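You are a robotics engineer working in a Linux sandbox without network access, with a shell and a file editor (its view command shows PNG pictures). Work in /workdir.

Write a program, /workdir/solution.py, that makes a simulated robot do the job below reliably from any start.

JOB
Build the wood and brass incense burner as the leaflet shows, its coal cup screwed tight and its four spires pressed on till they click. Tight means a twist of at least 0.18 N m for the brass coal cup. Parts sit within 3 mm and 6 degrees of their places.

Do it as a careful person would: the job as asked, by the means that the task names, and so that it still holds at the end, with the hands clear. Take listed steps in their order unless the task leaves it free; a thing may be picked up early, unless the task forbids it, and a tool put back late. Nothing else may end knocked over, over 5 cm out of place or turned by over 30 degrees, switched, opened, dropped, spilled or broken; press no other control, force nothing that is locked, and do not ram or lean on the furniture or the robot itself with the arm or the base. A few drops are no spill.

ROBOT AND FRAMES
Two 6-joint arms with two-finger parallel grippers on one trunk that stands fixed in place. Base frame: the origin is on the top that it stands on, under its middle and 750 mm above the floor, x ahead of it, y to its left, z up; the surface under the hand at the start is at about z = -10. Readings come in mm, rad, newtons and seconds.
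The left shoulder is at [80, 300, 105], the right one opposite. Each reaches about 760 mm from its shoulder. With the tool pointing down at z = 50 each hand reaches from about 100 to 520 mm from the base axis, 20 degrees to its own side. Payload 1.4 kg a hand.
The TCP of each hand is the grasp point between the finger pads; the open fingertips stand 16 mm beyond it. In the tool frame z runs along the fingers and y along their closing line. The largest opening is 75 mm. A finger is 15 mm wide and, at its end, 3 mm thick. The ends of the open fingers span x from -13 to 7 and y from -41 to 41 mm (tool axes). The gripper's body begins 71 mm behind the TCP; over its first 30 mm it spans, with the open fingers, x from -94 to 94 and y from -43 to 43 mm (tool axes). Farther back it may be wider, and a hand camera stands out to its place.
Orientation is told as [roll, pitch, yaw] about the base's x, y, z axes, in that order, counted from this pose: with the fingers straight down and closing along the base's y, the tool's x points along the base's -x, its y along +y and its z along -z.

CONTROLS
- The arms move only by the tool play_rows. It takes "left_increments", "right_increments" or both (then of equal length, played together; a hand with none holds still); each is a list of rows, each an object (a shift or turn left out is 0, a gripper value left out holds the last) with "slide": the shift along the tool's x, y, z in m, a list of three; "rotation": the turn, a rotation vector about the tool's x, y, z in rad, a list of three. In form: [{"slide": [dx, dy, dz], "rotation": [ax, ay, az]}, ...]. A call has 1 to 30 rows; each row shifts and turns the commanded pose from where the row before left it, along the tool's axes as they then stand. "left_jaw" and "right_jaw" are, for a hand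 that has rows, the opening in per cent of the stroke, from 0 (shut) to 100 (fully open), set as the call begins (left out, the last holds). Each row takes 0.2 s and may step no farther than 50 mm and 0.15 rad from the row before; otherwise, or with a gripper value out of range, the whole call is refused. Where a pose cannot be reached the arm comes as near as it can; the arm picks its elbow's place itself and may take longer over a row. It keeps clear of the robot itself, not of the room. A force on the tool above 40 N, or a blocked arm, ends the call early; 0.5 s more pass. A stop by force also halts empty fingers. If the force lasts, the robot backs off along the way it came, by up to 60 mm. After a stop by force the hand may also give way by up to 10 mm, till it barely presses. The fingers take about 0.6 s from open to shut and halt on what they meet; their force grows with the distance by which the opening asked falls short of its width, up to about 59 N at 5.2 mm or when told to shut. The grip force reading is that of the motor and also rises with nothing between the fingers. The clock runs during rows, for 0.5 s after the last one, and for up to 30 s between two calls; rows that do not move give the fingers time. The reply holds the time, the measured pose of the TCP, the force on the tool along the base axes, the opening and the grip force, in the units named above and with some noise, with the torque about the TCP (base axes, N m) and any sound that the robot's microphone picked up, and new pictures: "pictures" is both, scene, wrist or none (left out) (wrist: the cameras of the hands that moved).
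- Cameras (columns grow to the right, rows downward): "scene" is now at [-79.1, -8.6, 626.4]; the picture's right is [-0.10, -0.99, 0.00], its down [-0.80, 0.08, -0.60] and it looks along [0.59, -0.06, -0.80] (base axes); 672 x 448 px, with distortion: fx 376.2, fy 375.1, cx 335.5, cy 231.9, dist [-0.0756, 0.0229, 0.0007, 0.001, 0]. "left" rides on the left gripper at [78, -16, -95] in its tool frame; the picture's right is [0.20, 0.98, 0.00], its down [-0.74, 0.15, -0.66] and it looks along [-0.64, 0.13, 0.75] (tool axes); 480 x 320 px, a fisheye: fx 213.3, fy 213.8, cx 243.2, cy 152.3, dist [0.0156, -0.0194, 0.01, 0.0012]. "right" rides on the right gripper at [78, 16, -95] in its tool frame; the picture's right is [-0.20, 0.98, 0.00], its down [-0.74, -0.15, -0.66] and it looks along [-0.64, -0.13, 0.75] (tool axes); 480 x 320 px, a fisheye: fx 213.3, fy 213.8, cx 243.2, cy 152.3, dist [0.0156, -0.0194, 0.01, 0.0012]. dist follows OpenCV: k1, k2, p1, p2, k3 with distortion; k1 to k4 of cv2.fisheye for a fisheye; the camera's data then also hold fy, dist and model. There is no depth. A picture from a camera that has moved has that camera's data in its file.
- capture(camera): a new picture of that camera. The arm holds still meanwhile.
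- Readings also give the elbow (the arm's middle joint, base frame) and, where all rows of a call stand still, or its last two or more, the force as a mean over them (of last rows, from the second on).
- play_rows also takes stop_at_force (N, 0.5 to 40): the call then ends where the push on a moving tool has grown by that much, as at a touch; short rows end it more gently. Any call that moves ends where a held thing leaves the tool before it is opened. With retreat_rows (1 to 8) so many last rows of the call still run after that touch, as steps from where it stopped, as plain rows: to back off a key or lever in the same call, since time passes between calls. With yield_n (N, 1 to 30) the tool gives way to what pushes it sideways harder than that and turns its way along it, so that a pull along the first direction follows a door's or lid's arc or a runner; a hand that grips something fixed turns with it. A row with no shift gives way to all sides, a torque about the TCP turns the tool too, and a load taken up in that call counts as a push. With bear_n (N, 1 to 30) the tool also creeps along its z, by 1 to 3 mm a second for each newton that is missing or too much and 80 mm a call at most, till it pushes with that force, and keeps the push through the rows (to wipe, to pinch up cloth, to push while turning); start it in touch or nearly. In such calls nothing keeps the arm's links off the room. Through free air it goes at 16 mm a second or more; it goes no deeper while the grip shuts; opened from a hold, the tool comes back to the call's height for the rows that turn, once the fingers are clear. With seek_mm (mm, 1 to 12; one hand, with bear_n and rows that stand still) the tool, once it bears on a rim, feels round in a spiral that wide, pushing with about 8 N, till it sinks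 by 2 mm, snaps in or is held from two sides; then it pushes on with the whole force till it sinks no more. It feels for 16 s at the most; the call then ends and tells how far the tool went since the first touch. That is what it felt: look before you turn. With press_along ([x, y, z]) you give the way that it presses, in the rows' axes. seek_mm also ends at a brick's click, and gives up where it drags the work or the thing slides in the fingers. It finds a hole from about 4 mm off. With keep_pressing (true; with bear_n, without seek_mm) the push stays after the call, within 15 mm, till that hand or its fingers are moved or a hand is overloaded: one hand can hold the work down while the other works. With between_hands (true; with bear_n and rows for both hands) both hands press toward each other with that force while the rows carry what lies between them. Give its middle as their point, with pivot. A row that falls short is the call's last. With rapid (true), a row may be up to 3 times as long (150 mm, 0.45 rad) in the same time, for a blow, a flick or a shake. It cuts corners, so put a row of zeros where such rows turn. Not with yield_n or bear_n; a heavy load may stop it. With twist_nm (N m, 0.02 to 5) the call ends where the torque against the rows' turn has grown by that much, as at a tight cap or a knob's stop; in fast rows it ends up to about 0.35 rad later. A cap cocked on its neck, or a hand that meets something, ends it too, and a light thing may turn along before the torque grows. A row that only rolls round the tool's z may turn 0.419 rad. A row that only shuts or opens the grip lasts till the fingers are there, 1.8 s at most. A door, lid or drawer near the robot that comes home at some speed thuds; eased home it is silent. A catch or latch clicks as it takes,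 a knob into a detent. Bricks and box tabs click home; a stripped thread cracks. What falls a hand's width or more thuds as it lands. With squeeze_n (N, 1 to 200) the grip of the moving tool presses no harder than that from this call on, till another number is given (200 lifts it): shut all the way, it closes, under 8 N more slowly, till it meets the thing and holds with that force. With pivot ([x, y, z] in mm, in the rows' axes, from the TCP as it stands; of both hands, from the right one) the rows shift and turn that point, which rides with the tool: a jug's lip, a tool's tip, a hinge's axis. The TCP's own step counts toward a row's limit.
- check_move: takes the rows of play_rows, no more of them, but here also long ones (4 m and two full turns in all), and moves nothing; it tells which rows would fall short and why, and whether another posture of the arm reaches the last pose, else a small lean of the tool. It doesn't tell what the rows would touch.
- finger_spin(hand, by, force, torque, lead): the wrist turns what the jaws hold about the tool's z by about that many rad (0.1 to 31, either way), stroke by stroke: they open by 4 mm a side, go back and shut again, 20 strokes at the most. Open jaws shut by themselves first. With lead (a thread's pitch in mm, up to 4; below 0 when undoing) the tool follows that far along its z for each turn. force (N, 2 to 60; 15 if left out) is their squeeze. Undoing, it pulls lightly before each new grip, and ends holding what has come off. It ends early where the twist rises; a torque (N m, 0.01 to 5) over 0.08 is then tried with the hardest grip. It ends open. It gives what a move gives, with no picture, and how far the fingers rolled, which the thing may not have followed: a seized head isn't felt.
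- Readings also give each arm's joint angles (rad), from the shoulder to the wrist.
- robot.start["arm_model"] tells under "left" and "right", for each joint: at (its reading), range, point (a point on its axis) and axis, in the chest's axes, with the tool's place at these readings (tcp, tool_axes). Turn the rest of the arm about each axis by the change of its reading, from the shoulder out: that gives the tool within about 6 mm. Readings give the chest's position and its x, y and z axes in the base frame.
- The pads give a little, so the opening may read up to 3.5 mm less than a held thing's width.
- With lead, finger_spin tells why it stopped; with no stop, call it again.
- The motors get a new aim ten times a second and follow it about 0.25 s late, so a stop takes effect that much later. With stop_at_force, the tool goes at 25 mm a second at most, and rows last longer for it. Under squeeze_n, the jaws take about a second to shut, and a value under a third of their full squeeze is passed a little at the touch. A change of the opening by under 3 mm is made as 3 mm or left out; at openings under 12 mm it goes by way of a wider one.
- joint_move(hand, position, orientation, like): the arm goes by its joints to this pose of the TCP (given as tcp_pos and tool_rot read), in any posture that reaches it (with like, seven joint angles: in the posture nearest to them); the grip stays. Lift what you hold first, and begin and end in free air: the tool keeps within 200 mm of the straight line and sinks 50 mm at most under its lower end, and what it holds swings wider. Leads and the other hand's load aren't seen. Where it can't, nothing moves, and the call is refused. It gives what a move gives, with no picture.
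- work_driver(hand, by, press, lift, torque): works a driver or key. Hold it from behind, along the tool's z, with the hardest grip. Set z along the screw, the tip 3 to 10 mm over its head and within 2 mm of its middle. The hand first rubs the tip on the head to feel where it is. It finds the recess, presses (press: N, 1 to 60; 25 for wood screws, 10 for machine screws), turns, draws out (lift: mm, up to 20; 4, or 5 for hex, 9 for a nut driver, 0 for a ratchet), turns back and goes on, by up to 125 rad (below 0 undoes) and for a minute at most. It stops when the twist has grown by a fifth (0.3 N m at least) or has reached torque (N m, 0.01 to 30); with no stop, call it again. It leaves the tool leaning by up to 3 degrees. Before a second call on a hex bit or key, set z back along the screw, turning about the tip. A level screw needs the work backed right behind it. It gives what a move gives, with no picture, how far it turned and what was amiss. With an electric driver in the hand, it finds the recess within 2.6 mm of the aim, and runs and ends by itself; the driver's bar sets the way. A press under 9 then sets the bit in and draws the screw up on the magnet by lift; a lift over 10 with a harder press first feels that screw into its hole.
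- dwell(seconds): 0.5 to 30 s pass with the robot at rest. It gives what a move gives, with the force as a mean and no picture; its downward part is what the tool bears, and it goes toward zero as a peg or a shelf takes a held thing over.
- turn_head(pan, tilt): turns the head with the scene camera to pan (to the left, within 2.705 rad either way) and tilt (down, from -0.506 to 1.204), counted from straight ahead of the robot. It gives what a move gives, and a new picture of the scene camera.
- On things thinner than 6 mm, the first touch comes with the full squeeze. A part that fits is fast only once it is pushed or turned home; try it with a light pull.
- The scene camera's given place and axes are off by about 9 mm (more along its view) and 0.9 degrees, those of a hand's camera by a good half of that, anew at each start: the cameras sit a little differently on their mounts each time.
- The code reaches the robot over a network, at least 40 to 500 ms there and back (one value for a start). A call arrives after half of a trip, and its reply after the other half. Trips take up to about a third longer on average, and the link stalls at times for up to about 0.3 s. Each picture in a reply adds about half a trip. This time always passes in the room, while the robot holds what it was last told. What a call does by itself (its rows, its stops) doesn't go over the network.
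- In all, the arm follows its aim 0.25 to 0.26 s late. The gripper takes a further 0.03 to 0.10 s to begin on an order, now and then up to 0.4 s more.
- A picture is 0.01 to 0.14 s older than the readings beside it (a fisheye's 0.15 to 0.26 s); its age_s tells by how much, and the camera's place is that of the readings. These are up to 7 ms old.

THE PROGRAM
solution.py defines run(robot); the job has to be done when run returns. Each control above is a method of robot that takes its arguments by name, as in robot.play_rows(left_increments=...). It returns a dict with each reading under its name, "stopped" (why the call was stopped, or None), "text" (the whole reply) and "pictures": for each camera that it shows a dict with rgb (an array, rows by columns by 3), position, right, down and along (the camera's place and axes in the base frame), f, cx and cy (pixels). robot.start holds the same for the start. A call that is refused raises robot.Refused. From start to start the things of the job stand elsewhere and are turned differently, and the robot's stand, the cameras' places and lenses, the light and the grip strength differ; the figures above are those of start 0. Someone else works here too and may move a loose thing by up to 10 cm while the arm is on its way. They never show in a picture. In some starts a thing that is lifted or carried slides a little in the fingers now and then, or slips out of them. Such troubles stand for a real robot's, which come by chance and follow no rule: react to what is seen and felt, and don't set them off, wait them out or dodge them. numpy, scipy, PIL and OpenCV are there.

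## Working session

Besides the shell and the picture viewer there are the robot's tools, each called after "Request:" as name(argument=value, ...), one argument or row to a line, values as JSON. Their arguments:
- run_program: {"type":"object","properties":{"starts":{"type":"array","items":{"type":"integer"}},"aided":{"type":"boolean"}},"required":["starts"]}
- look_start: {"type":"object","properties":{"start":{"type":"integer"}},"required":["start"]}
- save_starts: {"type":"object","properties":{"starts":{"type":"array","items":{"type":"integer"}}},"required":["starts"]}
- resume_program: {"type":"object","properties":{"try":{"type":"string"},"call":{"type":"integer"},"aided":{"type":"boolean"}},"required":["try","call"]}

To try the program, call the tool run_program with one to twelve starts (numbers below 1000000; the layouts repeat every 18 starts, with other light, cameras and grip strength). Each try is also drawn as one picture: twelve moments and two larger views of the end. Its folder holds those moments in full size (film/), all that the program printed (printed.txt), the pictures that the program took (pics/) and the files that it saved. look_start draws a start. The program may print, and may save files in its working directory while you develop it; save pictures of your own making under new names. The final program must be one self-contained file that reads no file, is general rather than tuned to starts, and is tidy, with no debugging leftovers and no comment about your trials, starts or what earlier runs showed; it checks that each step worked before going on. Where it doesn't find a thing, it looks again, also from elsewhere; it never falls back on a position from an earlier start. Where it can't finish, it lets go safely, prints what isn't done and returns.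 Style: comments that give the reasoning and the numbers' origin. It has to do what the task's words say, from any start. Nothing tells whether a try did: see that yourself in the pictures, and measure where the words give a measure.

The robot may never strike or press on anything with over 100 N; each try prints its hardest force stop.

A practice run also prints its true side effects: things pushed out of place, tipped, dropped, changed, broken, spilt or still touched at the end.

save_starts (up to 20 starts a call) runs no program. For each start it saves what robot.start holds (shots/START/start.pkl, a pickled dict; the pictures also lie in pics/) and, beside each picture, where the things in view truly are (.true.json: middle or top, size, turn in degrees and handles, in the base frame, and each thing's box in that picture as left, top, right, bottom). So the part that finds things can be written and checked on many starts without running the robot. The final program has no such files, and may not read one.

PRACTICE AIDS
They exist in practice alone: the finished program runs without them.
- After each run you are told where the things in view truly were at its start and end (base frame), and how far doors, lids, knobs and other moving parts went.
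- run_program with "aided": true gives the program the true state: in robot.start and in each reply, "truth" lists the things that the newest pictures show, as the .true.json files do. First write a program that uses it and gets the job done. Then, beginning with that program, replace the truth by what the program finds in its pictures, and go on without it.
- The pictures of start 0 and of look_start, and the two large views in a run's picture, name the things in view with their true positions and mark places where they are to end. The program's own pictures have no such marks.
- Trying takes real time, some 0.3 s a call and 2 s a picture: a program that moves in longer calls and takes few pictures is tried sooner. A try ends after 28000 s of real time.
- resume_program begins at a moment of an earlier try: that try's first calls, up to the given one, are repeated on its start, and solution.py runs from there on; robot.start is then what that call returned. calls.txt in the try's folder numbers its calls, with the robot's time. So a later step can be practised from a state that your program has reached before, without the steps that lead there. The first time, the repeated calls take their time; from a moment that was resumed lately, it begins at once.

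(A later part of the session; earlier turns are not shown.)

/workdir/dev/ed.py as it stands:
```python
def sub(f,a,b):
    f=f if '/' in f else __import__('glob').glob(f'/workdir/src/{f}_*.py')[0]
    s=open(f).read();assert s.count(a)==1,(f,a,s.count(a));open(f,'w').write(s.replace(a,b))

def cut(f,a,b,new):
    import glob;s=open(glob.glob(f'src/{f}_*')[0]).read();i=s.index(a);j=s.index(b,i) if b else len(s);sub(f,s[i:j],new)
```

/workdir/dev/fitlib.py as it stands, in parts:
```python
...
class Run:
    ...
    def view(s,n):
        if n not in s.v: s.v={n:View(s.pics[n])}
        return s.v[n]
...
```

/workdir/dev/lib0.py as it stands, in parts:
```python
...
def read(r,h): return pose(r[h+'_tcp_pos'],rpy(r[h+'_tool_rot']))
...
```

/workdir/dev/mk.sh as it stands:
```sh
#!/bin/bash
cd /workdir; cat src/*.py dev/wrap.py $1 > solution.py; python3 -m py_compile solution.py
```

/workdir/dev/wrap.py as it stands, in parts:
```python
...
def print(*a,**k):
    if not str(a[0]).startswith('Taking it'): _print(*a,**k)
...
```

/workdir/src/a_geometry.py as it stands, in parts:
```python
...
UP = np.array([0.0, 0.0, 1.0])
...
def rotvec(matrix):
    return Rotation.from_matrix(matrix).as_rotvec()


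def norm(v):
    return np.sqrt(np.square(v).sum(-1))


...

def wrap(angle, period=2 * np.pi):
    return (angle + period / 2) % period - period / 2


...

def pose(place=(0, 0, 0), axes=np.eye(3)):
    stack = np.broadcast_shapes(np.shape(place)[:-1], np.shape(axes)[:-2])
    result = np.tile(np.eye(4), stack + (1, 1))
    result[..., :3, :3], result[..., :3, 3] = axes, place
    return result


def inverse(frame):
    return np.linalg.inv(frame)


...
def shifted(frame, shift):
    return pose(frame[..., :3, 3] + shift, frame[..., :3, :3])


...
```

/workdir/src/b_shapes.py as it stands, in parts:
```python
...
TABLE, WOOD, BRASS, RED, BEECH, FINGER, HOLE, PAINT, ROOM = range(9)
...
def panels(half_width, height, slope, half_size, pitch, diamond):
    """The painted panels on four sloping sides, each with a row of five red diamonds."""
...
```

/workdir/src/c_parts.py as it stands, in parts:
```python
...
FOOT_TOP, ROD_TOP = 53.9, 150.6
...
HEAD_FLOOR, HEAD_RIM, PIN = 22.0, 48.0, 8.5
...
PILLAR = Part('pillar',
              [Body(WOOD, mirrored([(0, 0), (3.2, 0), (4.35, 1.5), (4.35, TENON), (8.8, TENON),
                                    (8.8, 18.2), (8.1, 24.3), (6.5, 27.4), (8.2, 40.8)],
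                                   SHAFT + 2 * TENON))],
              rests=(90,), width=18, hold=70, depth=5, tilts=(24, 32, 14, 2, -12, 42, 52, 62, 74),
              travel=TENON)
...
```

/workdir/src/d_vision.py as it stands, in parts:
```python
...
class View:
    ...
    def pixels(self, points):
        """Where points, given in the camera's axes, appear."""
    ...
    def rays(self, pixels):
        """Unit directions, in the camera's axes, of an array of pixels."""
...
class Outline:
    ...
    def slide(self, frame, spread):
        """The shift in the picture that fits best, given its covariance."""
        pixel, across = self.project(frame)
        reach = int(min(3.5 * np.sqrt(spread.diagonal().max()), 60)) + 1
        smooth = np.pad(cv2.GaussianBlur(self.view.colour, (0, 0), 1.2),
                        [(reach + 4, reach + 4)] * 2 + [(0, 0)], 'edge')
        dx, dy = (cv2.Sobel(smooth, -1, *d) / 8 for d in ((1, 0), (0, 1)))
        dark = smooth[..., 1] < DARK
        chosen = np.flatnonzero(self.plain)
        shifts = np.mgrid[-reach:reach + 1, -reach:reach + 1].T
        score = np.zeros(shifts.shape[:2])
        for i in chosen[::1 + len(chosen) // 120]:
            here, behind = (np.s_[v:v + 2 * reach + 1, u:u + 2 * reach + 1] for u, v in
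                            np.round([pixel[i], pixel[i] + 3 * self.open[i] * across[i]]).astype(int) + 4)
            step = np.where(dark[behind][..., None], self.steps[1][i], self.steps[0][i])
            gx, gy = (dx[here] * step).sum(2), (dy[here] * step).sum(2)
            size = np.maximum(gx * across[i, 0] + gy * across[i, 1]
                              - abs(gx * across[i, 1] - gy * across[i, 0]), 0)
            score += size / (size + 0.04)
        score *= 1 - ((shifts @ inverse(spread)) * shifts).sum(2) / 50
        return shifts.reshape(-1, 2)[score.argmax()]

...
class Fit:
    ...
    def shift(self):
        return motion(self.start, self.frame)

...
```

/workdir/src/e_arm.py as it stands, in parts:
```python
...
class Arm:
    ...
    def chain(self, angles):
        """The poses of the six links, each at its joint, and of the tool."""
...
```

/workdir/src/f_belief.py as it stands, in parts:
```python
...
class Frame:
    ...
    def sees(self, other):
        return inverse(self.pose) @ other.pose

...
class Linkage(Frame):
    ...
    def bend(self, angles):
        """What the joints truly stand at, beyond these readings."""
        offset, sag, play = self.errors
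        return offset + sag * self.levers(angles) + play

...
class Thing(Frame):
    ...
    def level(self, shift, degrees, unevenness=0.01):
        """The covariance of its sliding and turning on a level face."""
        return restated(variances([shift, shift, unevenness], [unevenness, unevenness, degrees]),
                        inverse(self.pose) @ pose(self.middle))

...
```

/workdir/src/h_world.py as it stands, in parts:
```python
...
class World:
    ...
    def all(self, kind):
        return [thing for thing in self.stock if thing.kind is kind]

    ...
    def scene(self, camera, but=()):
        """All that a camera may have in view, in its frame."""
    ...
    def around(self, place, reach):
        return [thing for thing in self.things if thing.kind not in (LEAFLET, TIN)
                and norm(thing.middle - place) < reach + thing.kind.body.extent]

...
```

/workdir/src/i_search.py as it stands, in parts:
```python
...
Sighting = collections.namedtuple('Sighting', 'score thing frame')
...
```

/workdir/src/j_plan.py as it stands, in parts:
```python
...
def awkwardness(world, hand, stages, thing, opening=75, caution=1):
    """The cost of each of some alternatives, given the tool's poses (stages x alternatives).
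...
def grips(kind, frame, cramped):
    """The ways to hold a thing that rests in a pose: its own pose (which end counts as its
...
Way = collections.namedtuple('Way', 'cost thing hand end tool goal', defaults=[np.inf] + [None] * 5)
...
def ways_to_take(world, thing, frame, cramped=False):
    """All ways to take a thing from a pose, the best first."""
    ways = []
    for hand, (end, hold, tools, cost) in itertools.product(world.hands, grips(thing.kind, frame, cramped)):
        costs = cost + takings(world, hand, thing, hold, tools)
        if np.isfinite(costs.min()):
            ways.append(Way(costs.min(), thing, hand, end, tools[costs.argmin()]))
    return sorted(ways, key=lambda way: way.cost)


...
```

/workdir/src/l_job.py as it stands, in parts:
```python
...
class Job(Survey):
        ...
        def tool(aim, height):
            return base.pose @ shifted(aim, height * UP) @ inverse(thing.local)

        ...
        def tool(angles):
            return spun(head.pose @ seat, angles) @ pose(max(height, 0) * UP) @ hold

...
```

```bash
cd /workdir && cat src/l_job.py
```

```text
# --------------------------------------------------------------------------------------
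# The job.
# --------------------------------------------------------------------------------------

# Where a part is tried in turn, in mm along and across the camera's view, if it does not go
# in. The fits forgive 1.5 mm or more, and distance is what a picture tells least well.
PECKS = [(0, 0), (0, 0), (2, 0), (-2, 0), (0, 2), (0, -2), (4, 0), (-4, 0)]
# The mean of three twist readings, in N mm, at which the cup is tight. Friction alone reads up
# to 150, which leaves twice the 180 that are asked; the thread bears 850 and more.
TIGHT = 500


class Job(Survey):

    def take(self, way):
        """Close a hand on a thing in the way that was planned, looking as it comes nearer."""
        hand, thing = way.hand, way.thing
        if norm(way.end[:3, 3] - thing.pose[:3, 3]) > 1:
            thing.restate(thing.kind.reversal)
        hold = inverse(thing.pose) @ way.tool
        self.travel(hand, hand.posture(backed(way.tool, 50)), wide(thing.kind, hold))
        for distance in (20, 0, None):
            # Brass may melt into what it mirrors. In a seat, or this near, it is felt for.
            seen = self.look(hand, self.around(thing.middle, 110))
            if not any(map(thing.rides_on, seen)) and distance is not None:
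                self.miss(thing.root)
            tool = thing.pose @ hold
            if (np.isinf(takings(self, hand, thing, hold, tool[None], 0)[0])
                    or norm(motion(way.tool, tool)[3:]) > 35 * DEG):
                raise Mishap(f'the {thing.kind.name} needs another grip')
            if distance is not None:
                hand.nudge(backed(tool, distance), still=1)
        thing.upset = True
        hand.reach(tool, hand.tip(), (1.2, 1.2, 2))
        self.grasp(hand, thing)

    def shove(self, thing):
        """Push a thing away from whatever keeps the fingers from getting round it."""
        way, place = way_to_shove(self, thing), thing.middle
        if not way.hand:
            return
        hand = way.hand
        self.travel(hand, hand.posture(backed(way.tool, 50)), 30)
        for _ in range(2):
            if thing not in self.look(hand, self.around(thing.middle, 110)):
                self.miss(thing)
            start, end = shifted(np.array([way.tool, way.end]), thing.middle - place)
            hand.nudge(backed(start, 20), still=1)
        hand.move(opening=0, still=5)
        hand.reach(start, hand.tip(), (2, 2, 2))
        for share in np.linspace(0, 1, 9)[1:]:  # slowly, so that it does not roll far
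            if norm(hand.push()[:3]) < 4:
                hand.nudge(between(start, end, share), step=2)
        thing.upset = True

    def miss(self, thing):
        """A close look has not shown a thing. From afar, cup and dome may have been mixed up."""
        if thing.kind is CUP and thing.parent is self.table:
            self.all(DOME)[0].lose()
        thing.misses.append(thing.middle)
        thing.lose()
        raise Mishap(f'the {thing.kind.name} is not where it was')

    def grasp(self, hand, thing):
        kind = thing.kind
        hand.move(opening=0, still=7)
        if not hand.holds(thing):
            if hand.opening < 5:
                self.miss(thing)
            raise Mishap(f'the fingers closed to {hand.opening} mm on the {kind.name}')
        hand.held, hand.origin = thing, Goal(kind, thing.parent, [thing.local])
        thing.attach(hand.tool)
        # Closing pushes a thing a little; later it may slide or swivel between the pads.
        thing.loosen(hand.slip([0.3, 2, 0.3], [2, 0.6, 2]))
        thing.slack = hand.slip([4, 0.4, 4], [1.5, 10, 1.5])
        # Pads that close on the sides of a round thing bring its axis midway between them.
        if kind is not HEAD and kind.span(inverse(thing.local)) == kind.width:
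            self.belief.tie(hand.tool, thing, lambda held: np.array(
                [apply(held, UP * kind.hold)[1] / 0.3, held[1, 2] / (0.7 * DEG)]))

    def lift(self, hand, goal):
        """Raise the held thing straight up, till it is off any peg of its goal."""
        places = (goal.base.sees(hand.held) - goal.seats)[:, :3, 3]
        rises = [goal.travel + 12 - z for *aside, z in places if norm(aside) < 12]
        for left in np.arange(max(rises, default=25), 0, -30):
            higher = shifted(hand.tool.pose, min(left, 30) * UP)
            if (not rises and hand.origin.base is self.table
                    and hand.leeway(hand.posture(higher), hand.opening) < 5):
                higher = max(higher, backed(hand.tool.pose, 35),  # under a shoulder, back out
                             key=lambda tool: hand.leeway(hand.posture(tool), hand.opening))
            hand.nudge(higher, step=5, still=1)
        self.check_hold(hand)

    def check_hold(self, hand, others=()):
        """Look at the held thing, and at others with it. Returns those seen."""
        thing = hand.held
        if not hand.holds(thing):
            raise Mishap(f'the {thing.kind.name} has slipped')
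        thing.loosen(hand.slip([0.12, 0.02, 0.2], [0.1, 0.5, 0.1]))
        return self.look(hand, [*others, thing])

    def place(self, hand, goal):
        """Carry the held thing to its best seat and let it down into it."""
        thing, base = hand.held, goal.base
        costs = puttings(self, hand, thing, inverse(thing.local), goal, 0)
        if np.isinf(costs.min()):
            raise Mishap(f'the {thing.kind.name} cannot reach its place as it is held')
        seat = goal.seats[costs.argmin()]
        others = [other for other in self.around((base.pose @ seat)[:3, 3], 90) if other is not thing]

        def tool(aim, height):
            return base.pose @ shifted(aim, height * UP) @ inverse(thing.local)

        def height():
            return (base.sees(thing) - seat)[2, 3]

        self.travel(hand, hand.posture(tool(seat, goal.travel + 15)))
        # The scene camera adds the distances that the hand's camera cannot tell well.
        seen = self.check_hold(hand, others) + self.look(None, others + [thing])
        foot, = self.all(FOOT)
        if base is not self.table and not any(  # the cup does not tell how the burner is turned
                other.rides_on(foot) and other.kind is not CUP for other in seen):
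            self.miss(foot)
        hand.reach(tool(seat, goal.travel + 8), hand.tip(), (1.5, 1.5, 2.5))
        self.check_hold(hand, others)
        # A thing is in once it is nearer to its seat than to the lowest rim that could stop it.
        rim, rims = goal.travel, [goal.travel] + [TENON] * (thing.kind is HEAD)
        sunk = (min(rim, TENON) + THREAD * (thing.kind is CUP)) / 2 + 0.5
        for along, across in PECKS:
            if rim < goal.travel:  # the head is on the rod, and only its turn can be wrong
                aim = spun(seat, (along + across / 2) * 1.5 * DEG)
            else:
                view = seat[:3, 3] - base.sees(hand.camera)[:3, 3]
                aim = shifted(seat, turn(Z, bearing(view)) @ [along, across, 0])
            hand.reach(tool(aim, rim + 4), hand.tip(), (0.6, 0.6, 2))
            self.lower(hand, goal, aim)
            if height() > sunk - 2:
                thing.loosen(hand.slip([0.1, 0, 0.4], [0.15, 1.4, 0.15]))  # a knock swivels it
                self.check_hold(hand, others)
            if base is self.table:
                return
            if height() < -5 and not self.clicked():  # there is nothing under it
                self.miss(foot)
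            if height() < sunk:  # that it went in tells its place better than the pictures do
                self.belief.tie(base, thing, lambda held: (held - seat)[:2, 3] / 0.8)
                if thing.kind is PILLAR:
                    self.straighten(hand, base, seat, others)
                return
            # That it stands on a rim tells its height, and so its distance from the camera.
            rim = min(rims, key=lambda level: abs(level - height()))
            if abs(rim - height()) < 5:
                self.belief.tie(base, thing, lambda held: ((held - seat)[2:3, 3] - rim) / 0.6)
            hand.exert(shifted(hand.tool.pose, 4 * UP), hand.tip(), 0)
        raise Mishap(f'the {thing.kind.name} does not go into its place')

    def lower(self, hand, goal, aim):
        """Let the held thing down till it bears with 3 N, too little to move or tip anything."""
        thing = hand.held
        floor = 1.5 if thing.kind is PILLAR and goal.base is not self.table else -6
        for _ in range(40):
            *aside, height = (goal.base.sees(thing) - aim)[:3, 3]
            if -hand.push()[Z] > 3 or height < floor:
                break
            guided = height < goal.travel - 3  # once it is in, its hole knows best where it belongs
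            step = np.clip(height - 4 - TENON * (thing.kind is HEAD), 3, 15) if guided else 2.5
            place = [*np.multiply(aside, 0.6 * guided), height - step]
            hand.nudge(goal.base.pose @ shifted(aim, place) @ inverse(thing.local), step / 3 + 0.3,
                       ease=0.5 * (guided or -hand.push()[Z] > 2))

    def straighten(self, hand, base, seat, others):
        """Stand the held pillar upright. At 1.5 degrees it jams in its socket, and would jump
        out when let go."""
        pillar = hand.held
        slack, pillar.slack = pillar.slack, 0 * pillar.slack
        for _ in range(3):
            # With its end known to be in the socket, the pictures tell its lean by its top.
            pillar.loosen(hand.slip([0.1, 0, 0.4], [0.15, 1.4, 0.15]))
            base.loosen(base.level(0.3, 0.2))  # a push of 1.5 N slides the foot
            hand.linkage.loosen(hand.linkage.slack / 40)
            self.belief.tie(base, pillar, lambda held: (held - seat)[:2, 3] / 0.3)
            self.check_hold(hand, others)
            self.look(None, others + [pillar])  # a lean towards one camera shows in the other
            off = inverse(seat) @ base.sees(pillar)
            if lean(off) < 0.5 * DEG:
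                break
            upright = base.pose @ spun(seat, bearing(off[:3, 0])) @ pose(max(off[2, 3], 1.5) * UP)
            hand.reach(upright @ inverse(pillar.local), 5 * UP, (0.4, 0.4, 2.5))
        pillar.slack = slack
        pillar.restate(pose(-max(off[2, 3], 0) * UP))  # it drops the last bit when it is let go

    def release(self, hand, parent):
        """Leave the held thing on what it now stands on. Tells whether it is then seen there."""
        thing, hand.held = hand.held, None
        thing.attach(parent)
        thing.loosen(variances(1, 1.5))
        thing.slack = variances(4, 6) + thing.level(10, 8) * (parent is self.table)
        return self.let_go(hand, thing)

    def let_go(self, hand, thing):
        """Ease off, open the fingers and draw back. Tells whether the thing is then seen."""
        if norm(hand.push()[:3]) > 2.5:
            hand.exert(hand.tool.pose, hand.tip(), 0.5)
        hand.move(opening=wide(thing.kind, thing.sees(hand.tool)), still=3)
        hand.nudge(backed(hand.tool.pose, 45), still=1)
        near = self.around(thing.middle, 90)
        return thing in self.look(hand, near) or thing in self.look(None, near)

    def screw(self, hand, cup, hold):
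        """Turn the cup down its thread, stroke by stroke, till it is tight."""
        head, foot, seat = cup.parent, cup.parent.parent, cup.local
        point, angle = inverse(hold)[:3, 3], 0
        twists = [0, 0, 200]  # it begins warily, for an earlier attempt may have left it nearly tight
        height = np.clip(apply(cup.sees(hand.tool), point)[2], 0, THREAD)

        def tool(angles):
            return spun(head.pose @ seat, angles) @ pose(max(height, 0) * UP) @ hold

        # A stroke goes as far as the arm can well go round the cup, half a turn at most.
        angles = np.arange(-18, 19) * 10 * DEG
        costs = awkwardness(self, hand, [tool(angles), shifted(tool(angles), 8 * UP)], cup, caution=0)
        runs = ndimage.label((costs < max(2.5, costs[18] + 1)) | (angles == 0))[0]
        low, high = angles[runs == runs[18]][[0, -1]]
        high = min(high, low + np.pi)
        for _ in range(int((THREAD / PITCH + 3) * 2 * np.pi / max(high - low, 0.5))):
            hand.move(opening=0, still=5)
            while angle > low + 2 * DEG and np.mean(twists) < TIGHT:
                step = min((5 if max(twists) > 150 else 18) * DEG, angle - low)
                angle, height = angle - step, height - PITCH * step / (2 * np.pi)
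                # The foot stays put against 23 N mm for each newton of its weight and the push.
                hand.exert(tool(angle), point, np.clip(6 + max(twists) / 22, 10, 26))
                twists = twists[1:] + [hand.load[5]]
            # The wrist is unwound. To go back any farther would loosen the cup again.
            hand.exert(tool(angle + np.mean(twists) / STIFFNESS[5]), point, 0)
            if np.mean(twists) >= TIGHT:
                if height > 1.5:
                    raise Mishap('the coal cup jams before it is down')
                cup.fitted = True
                return
            hand.move(opening=75, still=1)
            back = np.linspace(angle, high, int((high - angle) / 0.13) + 2)
            hand.move(hand.chain(hand.posture(tool(back)))[-1], still=1)
            foot.loosen(foot.level(1, 1.5))  # the burner creeps a little with each stroke
            if not (self.look(hand, [head, foot]) or self.look(None, [foot, head])):
                self.miss(foot)
            angle = high
            hand.reach(tool(angle), point, (1.5, 1.5, 2.5))
        raise Mishap('the coal cup does not come tight')

    def press(self, hand, spire, hold):
        """Press the spire down its pin, harder and harder, till it clicks."""
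        point = inverse(hold)[:3, 3]
        for force in range(4, 35, 3):  # push fits take up to 25 N
            hand.exert(spire.pose @ hold, point, force)
            if self.clicked():
                break
        hand.exert(spire.pose @ hold, point, 2)

    def clicked(self):
        """Whether a spire has clicked home in this move, and has not popped off again."""
        return max(self.heard.rfind('snap'), self.heard.rfind('click')) > self.heard.rfind('pop')

    def fasten(self, hand):
        """Screw or press on the held thing. It is let go whatever happens, for a pull on it
        might lift the whole burner."""
        (head,), (foot,), thing, hand.held = self.all(HEAD), self.all(FOOT), hand.held, None
        hold, place = thing.sees(hand.tool), head.sees(thing)
        seat = min(SEATS[thing.kind][1], key=lambda seat: norm((place - seat)[:3, 3]))
        self.seat(thing, head, spun(seat, bearing(place[:3, 0])))
        thing.slack *= 0
        try:
            try:
                (self.screw if thing.kind is CUP else self.press)(hand, thing, hold)
            finally:
                foot.loosen(foot.level(2, 2.5) if thing.kind is CUP else foot.level(0.5, 0.5))
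                self.let_go(hand, thing)
        finally:  # a spire may go home as late as when the fingers open
            thing.fitted |= thing.kind is SPIRE and self.clicked()
        if not thing.fitted:
            raise Mishap('the spire does not click')

    def pin_for(self, spire, head, pins):
        """Where a spire that stands loosely on a pin is to be pressed on. Upright, it can reach
        any pin, so it leaves its own to the lying ones if they could hardly reach another."""
        pins = sorted(pins, key=lambda pin: norm((head.sees(spire) - pin)[:3, 3]))
        lying = [other for other in self.all(SPIRE) if other.parent is self.table]
        spire.parent = None  # it is out of the way by then
        gains = [min([8] + [direct_way(self, other, Goal(SPIRE, head, [pin])).cost
                            for other in lying]) for pin in pins]
        spire.parent = head
        costs = [direct_way(self, spire, Goal(SPIRE, head, [pin])).cost for pin in pins]
        return pins[np.argmax(gains - 0.3 * np.array(costs) + 1.5 * np.eye(len(pins))[0])]

    def advance(self, kind):
        """Make the next move with the parts of one kind: into a seat, or else to a better spot."""
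        (base,), seats = self.all(SEATS[kind][0]), SEATS[kind][1]
        left = [thing for thing in self.all(kind) if not thing.fitted]
        hand = next((hand for hand in self.hands if hand.held), None)
        left = [hand.held] if hand else [thing for thing in left if thing.parent is base][:1] or left
        seats = self.vacant(left[0], base, seats)
        if kind is PILLAR:  # the far sockets first, while nothing stands before them
            seats = [max(seats, key=lambda seat: norm((base.pose @ seat)[:2, 3]))]
        elif kind is SPIRE and left[0].parent is base:
            seats = [self.pin_for(left[0], base, seats)]
        goal = Goal(kind, base, seats)
        if not hand:
            self.heard = ''
            if kind in (CUP, SPIRE) and self.sits(left[0], base, seats[0], THREAD + 2):
                way = direct_way(self, left[0], goal)
                if not way.hand:
                    left[0].lose()
                    raise Mishap(f'no hand can reach the {kind.name}')
                self.take(way)
                return self.fasten(way.hand)
            # Dark wood on dark wood may fool the eye, so a pillar is always put in by hand.
            if kind in (SPINDLE, HEAD, DOME) and self.settled(left[0]):
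                return
            way = plan(self, left, goal)
            if not way.hand or way.cost > 7 and self.setbacks % 4 == 3:
                thing = way.thing or left[0]
                if self.setbacks and thing.parent is self.table:
                    self.shove(thing)
                thing.lose()  # and if it has not moved, perhaps it was seen wrongly
                raise Mishap(f'no hand can bring the {kind.name} to its place')
            self.take(way)
            hand = way.hand
            self.lift(hand, goal)
            goal = way.goal
        elif self.setbacks % 2 == 0:  # this grip has failed twice, so it is changed
            goal = self.refuge(hand)
        thing = hand.held
        self.place(hand, goal)
        if goal.base is base and kind in (CUP, SPIRE):
            # A level wrist or a straight arm is too soft to press with, so it is taken anew.
            if self.clicked() or lean(hand.tool.pose) > 128 * DEG and hand.linkage.angles[2] > 0.7:
                self.fasten(hand)
            else:
                self.release(hand, base)
        elif not self.release(hand, goal.base):
            self.miss(thing)
        elif goal.base is base and not self.settled(thing):
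            raise Mishap(f'the {kind.name} does not sit right')

    def settled(self, thing):
        """Count a thing that needs no fastening as fitted if it sits in one of its seats."""
        kind, seats = SEATS[thing.kind]
        thing.fitted = any(self.sits(thing, *self.all(kind), seat, 2) for seat in seats)
        return thing.fitted

    def inspect(self):
        """Make sure that the pillars still stand, for one that jumps out may take others along."""
        foot, = self.all(FOOT)
        verdicts = {thing: 0 for thing in self.stock if thing is foot or thing.fitted}
        for hand in self.close_views(foot):
            qualities = self.see_all(*self.picture(hand), {foot: 0, **verdicts})
            for thing in list(verdicts):
                # Where the foot itself does not fit, nothing on it can.
                if qualities[thing] is not None and (thing is foot or qualities[foot]):
                    verdicts[thing] += 1 if qualities[thing] else -1
                    if qualities[thing] > SURE:
                        del verdicts[thing]
            if not verdicts:
                return
        for thing, verdict in verdicts.items():
            if foot.known and verdict < 0:
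                thing.lose()

    def sits(self, thing, base, seat, height):
        """Whether a thing is in a seat, with some margin to the 3 mm and 6 degrees allowed."""
        off = inverse(seat) @ base.sees(thing)
        return (thing.parent is base and norm(off[:2, 3]) < 2.5 and off[2, 3] < height
                and lean(off) < 4.5 * DEG)

    def refuge(self, hand):
        """Where to set the held thing down: back in the seat it came from, or on the table."""
        thing, goals = hand.held, []
        spots = list(free_spots(self, thing))
        if spots:  # if it has slid up between the fingers, these meet the table first
            goals = [Goal(thing.kind, self.table, shifted(np.array(spots), drop * UP))
                     for drop in (0, 5, 12)]
        goals.insert(2 * (hand.origin.base is self.table), hand.origin)
        return min(goals, key=lambda goal: np.isinf(
            puttings(self, hand, thing, inverse(thing.local), goal, 0).min()))

    def disengage(self):
        """After a mishap, get the hands free of whatever they are at."""
        for hand in self.hands:
            hand.linkage.loosen(hand.linkage.slack)  # a wrong fit may have misled it
            thing = hand.held
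            if thing and thing.kind is SPIRE and self.clicked():
                self.fasten(hand)
            elif thing and hand.holds(thing):
                kind, seats = SEATS[thing.kind]
                self.lift(hand, Goal(thing.kind, self.all(kind)[0], seats))
            elif not hand.parked():
                if thing:
                    thing.lose()
                hand.held = None
                hand.play(opening=hand.opening + 18, still=5)  # what has fallen comes to rest
                if self.clearance(hand, hand.linkage.angles, hand.opening) < 15:
                    hand.nudge(backed(hand.tool.pose, 40), still=1)

    def left(self):
        """The parts that are not yet fitted, in the leaflet's order."""
        return [thing for kind in SEATS for thing in self.all(kind) if not thing.fitted]

    def build(self):
        self.take_stock()
        for _ in range(80):  # about 16 moves are needed if all goes well
            left = self.left()
            if not left:
                return
            if self.setbacks > 10:
                break
            try:
                if left[0].kind in (PILLAR, HEAD) and not any(hand.held for hand in self.hands):
                    self.find(*self.all(FOOT))
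                    self.inspect()
                for thing in self.all(FOOT) + self.left():  # the later ones so as not to hit them
                    self.find(thing)
                self.advance(self.left()[0].kind)
            except Mishap as mishap:
                print(f'Taking it up anew: {mishap}.')
                self.setbacks += 1
                with contextlib.suppress(Mishap):
                    self.disengage()
            if len(self.left()) < len(left):
                self.setbacks = 0
        raise Failure('too many moves have failed')

    def withdraw(self):
        """Set down what is still held, and take the hands away."""
        for hand in self.hands:
            with contextlib.suppress(Mishap):
                if hand.held:
                    goal = self.refuge(hand)
                    self.place(hand, goal)
                    self.release(hand, goal.base)
            with contextlib.suppress(Mishap):
                self.park(hand)


def run(robot):
    job = Job(robot)
    try:
        job.build()
        print('The incense burner is built.')
    except Failure as failure:
        left = [thing.kind.name for thing in job.left()]
        print(f'Giving up: {failure}. Not fitted: {", ".join(left)}.')
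    job.withdraw()
```

```bash
cd /workdir && cp -r src /tmp/src_before_tidy && awk 'length>100 {print FILENAME":"FNR":"length": "$0}' src/*.py; python3 -c "import pyflakes" 2>&1; python3 -c "import vulture" 2>&1
```

```text
src/b_shapes.py:103:102:                 root = np.sqrt(np.maximum(b * b - a * (nr ** 2 * (ex * ex + ey * ey) - rest ** 2), 0))
src/c_parts.py:78:101:                rests=(0, 90), width=26, hold=60, depth=5, tilts=(30, 20, 10, 0, -12, 40, 50, 60, 72),
src/c_parts.py:91:111:             [(ring(3.7, 0, 0, HEAD_FLOOR), HOLE, WOOD)] + panels(53.3, 35, WALL_SLOPE, (38.5, 9.3), 13.8, 6.2),
src/c_parts.py:102:105:              rests=(90, 0), width=14.5, hold=13, depth=10, tilts=(30, 20, 10, 0, 40, 48, 56), travel=PIN)
src/d_vision.py:61:101:         return np.stack([ndimage.map_coordinates(self.colour[..., c], where, order=1, mode='nearest')
src/d_vision.py:115:106:         self.plain = (sides[0] != sides[1]) & ~(self.wooden & np.isin(sides, (FINGER, RED, BRASS)).any(0))
src/d_vision.py:149:106:                             np.round([pixel[i], pixel[i] + 3 * self.open[i] * across[i]]).astype(int) + 4)
src/e_arm.py:152:103:                 if norm(steps[:, :3, 3]).max() < step and norm(rotvec(steps[:, :3, :3])).max() < angle:
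src/f_belief.py:151:102:         self.local = shifted(self.arm.chain(self.angles + self.bend(self.angles))[-1], -self.arm.base)
src/g_hand.py:27:103:         rear, front, inner, outer = (np.interp(z, sections[:, 0], column) for column in sections.T[1:])
src/g_hand.py:132:103:             if -self.push()[Z] > 2.5 and -4 < miss[Z] < 0:  # it drags on something, so stay above that
src/h_world.py:110:102:         scene = [(each.kind.shape, camera.sees(each)) for each in family] + self.scene(camera, family)
src/h_world.py:130:102:         twin = thing.kind is PILLAR and isinstance(thing.parent, Thing) and norm(fit.shift()[:2]) > 24
src/i_search.py:46:101:         return cv2.remap(image.astype(np.float32), pixels.astype(np.float32), None, cv2.INTER_LINEAR)
src/i_search.py:53:103:         peaks = cv2.GaussianBlur(flat, (0, 0), radius / 6) - cv2.GaussianBlur(flat, (0, 0), radius / 3)
src/i_search.py:104:104:         ray = eye[:3, :3] @ self.view.rays([self.pixels(middle) + step * np.subtract(best[::-1], 9)])[0]
src/i_search.py:110:106:         kind, table, scene = thing.kind, self.camera.sees(self.world.table), self.world.scene(self.camera)
src/i_search.py:126:103:                     yield Sighting(score * (0.3 + fit.quality) * (1 if rest == kind.rests[0] else 0.8),
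src/i_search.py:150:102:         shown, weights = self.camera.sees(thing), np.linalg.cholesky(inverse(thing.level(3, 8, 50))).T
src/j_plan.py:59:110:                     yield end, inverse(end) @ tool, tool[None], (tilt / 40) ** 2 + 2 * endwise + 8 * abs(roll)
src/j_plan.py:108:108:     for hand, (end, hold, tools, cost) in itertools.product(world.hands, grips(thing.kind, frame, cramped)):
src/k_survey.py:63:103:             choices.append(Way(costs.min() + max(tilt, 0) / 20, hand=hand, tool=tools[costs.argmin()]))
src/l_job.py:109:102:         others = [other for other in self.around((base.pose @ seat)[:3, 3], 90) if other is not thing]
src/l_job.py:212:102:         twists = [0, 0, 200]  # it begins warily, for an earlier attempt may have left it nearly tight
src/l_job.py:220:102:         costs = awkwardness(self, hand, [tool(angles), shifted(tool(angles), 8 * UP)], cup, caution=0)
src/l_job.py:298:101:         left = [hand.held] if hand else [thing for thing in left if thing.parent is base][:1] or left
Traceback (most recent call last):
  File "<string>", line 1, in <module>
    import pyflakes
ModuleNotFoundError: No module named 'pyflakes'
Traceback (most recent call last):
  File "<string>", line 1, in <module>
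    import vulture
ModuleNotFoundError: No module named 'vulture'
```

```bash
cd /workdir && cat > /tmp/e1.py <<'EOF'
exec(open('dev/ed.py').read())
sub('b','''                root = np.sqrt(np.maximum(b * b - a * (nr ** 2 * (ex * ex + ey * ey) - rest ** 2), 0))
''','''                c = nr ** 2 * (ex * ex + ey * ey) - rest ** 2
                root = np.sqrt(np.maximum(b * b - a * c, 0))
''')
sub('c','''               rests=(0, 90), width=26, hold=60, depth=5, tilts=(30, 20, 10, 0, -12, 40, 50, 60, 72),
               travel=ROD_TOP - FOOT_TOP)''','''               rests=(0, 90), width=26, hold=60, depth=5,
               tilts=(30, 20, 10, 0, -12, 40, 50, 60, 72), travel=ROD_TOP - FOOT_TOP)''')
sub('c','''HOLE, WOOD)] + panels(53.3''','''HOLE, WOOD)]
            + panels(53.3''')
sub('c','''tilts=(30, 20, 10, 0, 40, 48, 56), travel=PIN)''','''tilts=(30, 20, 10, 0, 40, 48, 56),
             travel=PIN)''')
sub('d','''        return np.stack([ndimage.map_coordinates(self.colour[..., c], where, order=1, mode='nearest')
                         for c in range(3)], -1)''','''        return np.stack([ndimage.map_coordinates(channel, where, order=1, mode='nearest')
                         for channel in np.moveaxis(self.colour, -1, 0)], -1)''')
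sub('d','''        self.plain = (sides[0] != sides[1]) & ~(self.wooden & np.isin(sides, (FINGER, RED, BRASS)).any(0))
''','''        dim = np.isin(sides, (FINGER, RED, BRASS)).any(0)
        self.plain = (sides[0] != sides[1]) & ~(self.wooden & dim)
''')
sub('d','''            here, behind = (np.s_[v:v + 2 * reach + 1, u:u + 2 * reach + 1] for u, v in
                            np.round([pixel[i], pixel[i] + 3 * self.open[i] * across[i]]).astype(int) + 4)
''','''            spots = np.round([pixel[i], pixel[i] + 3 * self.open[i] * across[i]]).astype(int) + 4
            here, behind = (np.s_[v:v + 2 * reach + 1, u:u + 2 * reach + 1] for u, v in spots)
''')
sub('e','''                if norm(steps[:, :3, 3]).max() < step and norm(rotvec(steps[:, :3, :3])).max() < angle:
''','''                if (norm(steps[:, :3, 3]).max() < step
                        and norm(rotvec(steps[:, :3, :3])).max() < angle):
''')
sub('f','''        self.local = shifted(self.arm.chain(self.angles + self.bend(self.angles))[-1], -self.arm.base)
''','''        end = self.arm.chain(self.angles + self.bend(self.angles))[-1]
        self.local = shifted(end, -self.arm.base)
''')
sub('g','''        rear, front, inner, outer = (np.interp(z, sections[:, 0], column) for column in sections.T[1:])
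''','''        rear, front, inner, outer = (np.interp(z, sections[:, 0], column)
                                     for column in sections.T[1:])
''')
sub('g','''# it drags on something, so stay above that''','''# it drags on something: stay above that''')
sub('h','''        scene = [(each.kind.shape, camera.sees(each)) for each in family] + self.scene(camera, family)
''','''        scene = [(each.kind.shape, camera.sees(each)) for each in family]
        scene += self.scene(camera, family)
''')
sub('h','''        twin = thing.kind is PILLAR and isinstance(thing.parent, Thing) and norm(fit.shift()[:2]) > 24
''','''        twin = thing.kind is PILLAR and thing.root is not thing and norm(fit.shift()[:2]) > 24
''')
sub('i','''        return cv2.remap(image.astype(np.float32), pixels.astype(np.float32), None, cv2.INTER_LINEAR)
''','''        return cv2.remap(np.float32(image), np.float32(pixels), None, cv2.INTER_LINEAR)
''')
sub('i','''        peaks = cv2.GaussianBlur(flat, (0, 0), radius / 6) - cv2.GaussianBlur(flat, (0, 0), radius / 3)
''','''        peaks = (cv2.GaussianBlur(flat, (0, 0), radius / 6)
                 - cv2.GaussianBlur(flat, (0, 0), radius / 3))
''')
sub('i','''        ray = eye[:3, :3] @ self.view.rays([self.pixels(middle) + step * np.subtract(best[::-1], 9)])[0]
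''','''        pixel = self.pixels(middle) + step * np.subtract(best[::-1], 9)
        ray = eye[:3, :3] @ self.view.rays([pixel])[0]
''')
sub('i','''        kind, table, scene = thing.kind, self.camera.sees(self.world.table), self.world.scene(self.camera)
''','''        kind, scene = thing.kind, self.world.scene(self.camera)
        table = self.camera.sees(self.world.table)
''')
sub('i','''                    yield Sighting(score * (0.3 + fit.quality) * (1 if rest == kind.rests[0] else 0.8),
                                   thing, frame)
''','''                    odds = 1 if rest == kind.rests[0] else 0.8
                    yield Sighting(score * (0.3 + fit.quality) * odds, thing, frame)
''')
sub('i','''        shown, weights = self.camera.sees(thing), np.linalg.cholesky(inverse(thing.level(3, 8, 50))).T
''','''        shown = self.camera.sees(thing)
        weights = np.linalg.cholesky(inverse(thing.level(3, 8, 50))).T
''')
sub('j','''                    yield end, inverse(end) @ tool, tool[None], (tilt / 40) ** 2 + 2 * endwise + 8 * abs(roll)
''','''                    cost = (tilt / 40) ** 2 + 2 * endwise + 8 * abs(roll)
                    yield end, inverse(end) @ tool, tool[None], cost
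''')
sub('j','''    ways = []
    for hand, (end, hold, tools, cost) in itertools.product(world.hands, grips(thing.kind, frame, cramped)):
''','''    ways, choices = [], grips(thing.kind, frame, cramped)
    for hand, (end, hold, tools, cost) in itertools.product(world.hands, choices):
''')
sub('k','''            choices.append(Way(costs.min() + max(tilt, 0) / 20, hand=hand, tool=tools[costs.argmin()]))
''','''            costs += max(tilt, 0) / 20
            choices.append(Way(costs.min(), hand=hand, tool=tools[costs.argmin()]))
''')
sub('l','''        others = [other for other in self.around((base.pose @ seat)[:3, 3], 90) if other is not thing]
''','''        others = [each for each in self.around((base.pose @ seat)[:3, 3], 90) if each is not thing]
''')
sub('l','''  # it begins warily, for an earlier attempt may have left it nearly tight''','''  # it begins warily, for after a mishap the cup may be nearly tight''')
sub('l','''        costs = awkwardness(self, hand, [tool(angles), shifted(tool(angles), 8 * UP)], cup, caution=0)
''','''        stages = [tool(angles), shifted(tool(angles), 8 * UP)]
        costs = awkwardness(self, hand, stages, cup, caution=0)
''')
sub('l','''        left = [hand.held] if hand else [thing for thing in left if thing.parent is base][:1] or left
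''','''        left = [hand.held] if hand else [each for each in left if each.parent is base][:1] or left
''')
EOF
python3 /tmp/e1.py && awk 'length>100 {print FILENAME":"FNR":"length": "$0}' src/*.py; cat src/*.py > /tmp/all.py && python3 - <<'EOF'
import ast,collections,re
s=open('/tmp/all.py').read()
t=ast.parse(s)
loads=collections.Counter(); defs=[]
for n in ast.walk(t):
    if isinstance(n,ast.Name) and isinstance(n.ctx,ast.Load): loads[n.id]+=1
    if isinstance(n,ast.Attribute) and isinstance(n.ctx,ast.Load): loads[n.attr]+=1
    if isinstance(n,(ast.FunctionDef,ast.ClassDef)): defs.append((n.name,n.lineno))
    if isinstance(n,ast.Attribute) and isinstance(n.ctx,ast.Store): defs.append((n.attr,n.lineno))
    if isinstance(n,ast.alias): defs.append((n.asname or n.name,0))
for n in t.body:
    if isinstance(n,ast.Assign):
        for m in ast.walk(n):
            if isinstance(m,ast.Name) and isinstance(m.ctx,ast.Store): defs.append((m.id,m.lineno))
print([d for d in defs if not loads[d[0]] and not d[0].startswith('__')])
# unused locals / args
for f in ast.walk(t):
    if isinstance(f,ast.FunctionDef):
        st={m.id for m in ast.walk(f) if isinstance(m,ast.Name) and isinstance(m.ctx,ast.Store)}|{a.arg for a in f.args.args}
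        ld={m.id for m in ast.walk(f) if isinstance(m,ast.Name) and isinstance(m.ctx,ast.Load)}
        u=st-ld-{'_','self'}
        if u: print(f.name,u)
EOF
grep -n -i -E "trial|tried|debug|start [0-9]|earlier run|practice|truth|TODO" /tmp/all.py
```

```text
[('wrap', 50), ('swing', 54)]
1287:        wrong distance settles on one finger only, so several are tried."""
1989:# Where a part is tried in turn, in mm along and across the camera's view, if it does not go
```

```bash
cd /workdir && grep -n -E "\b(wrap|swing)\(" src/*.py dev/wrap.py dev/rs*.* | head; cat > /tmp/e2.py <<'EOF'
exec(open('dev/ed.py').read())
s=open('src/a_geometry.py').read()
i=s.index('def wrap(');j=s.index('def pose(')
piece=s[i:j]
sub('a',piece,'')
w=open('dev/wrap.py').read()
open('dev/wrap.py','w').write('\n\n'+piece+w)
EOF
python3 /tmp/e2.py; cat src/*.py > solution.py; python3 -c "import solution" && wc -l solution.py; df -h /workdir | tail -1; du -sh runs
```

```text
src/a_geometry.py:50:def wrap(angle, period=2 * np.pi):
src/a_geometry.py:54:def swing(a, b):
2425 solution.py
/dev/vda        252G  4.8G   77G   6% /
3.0G	runs
```

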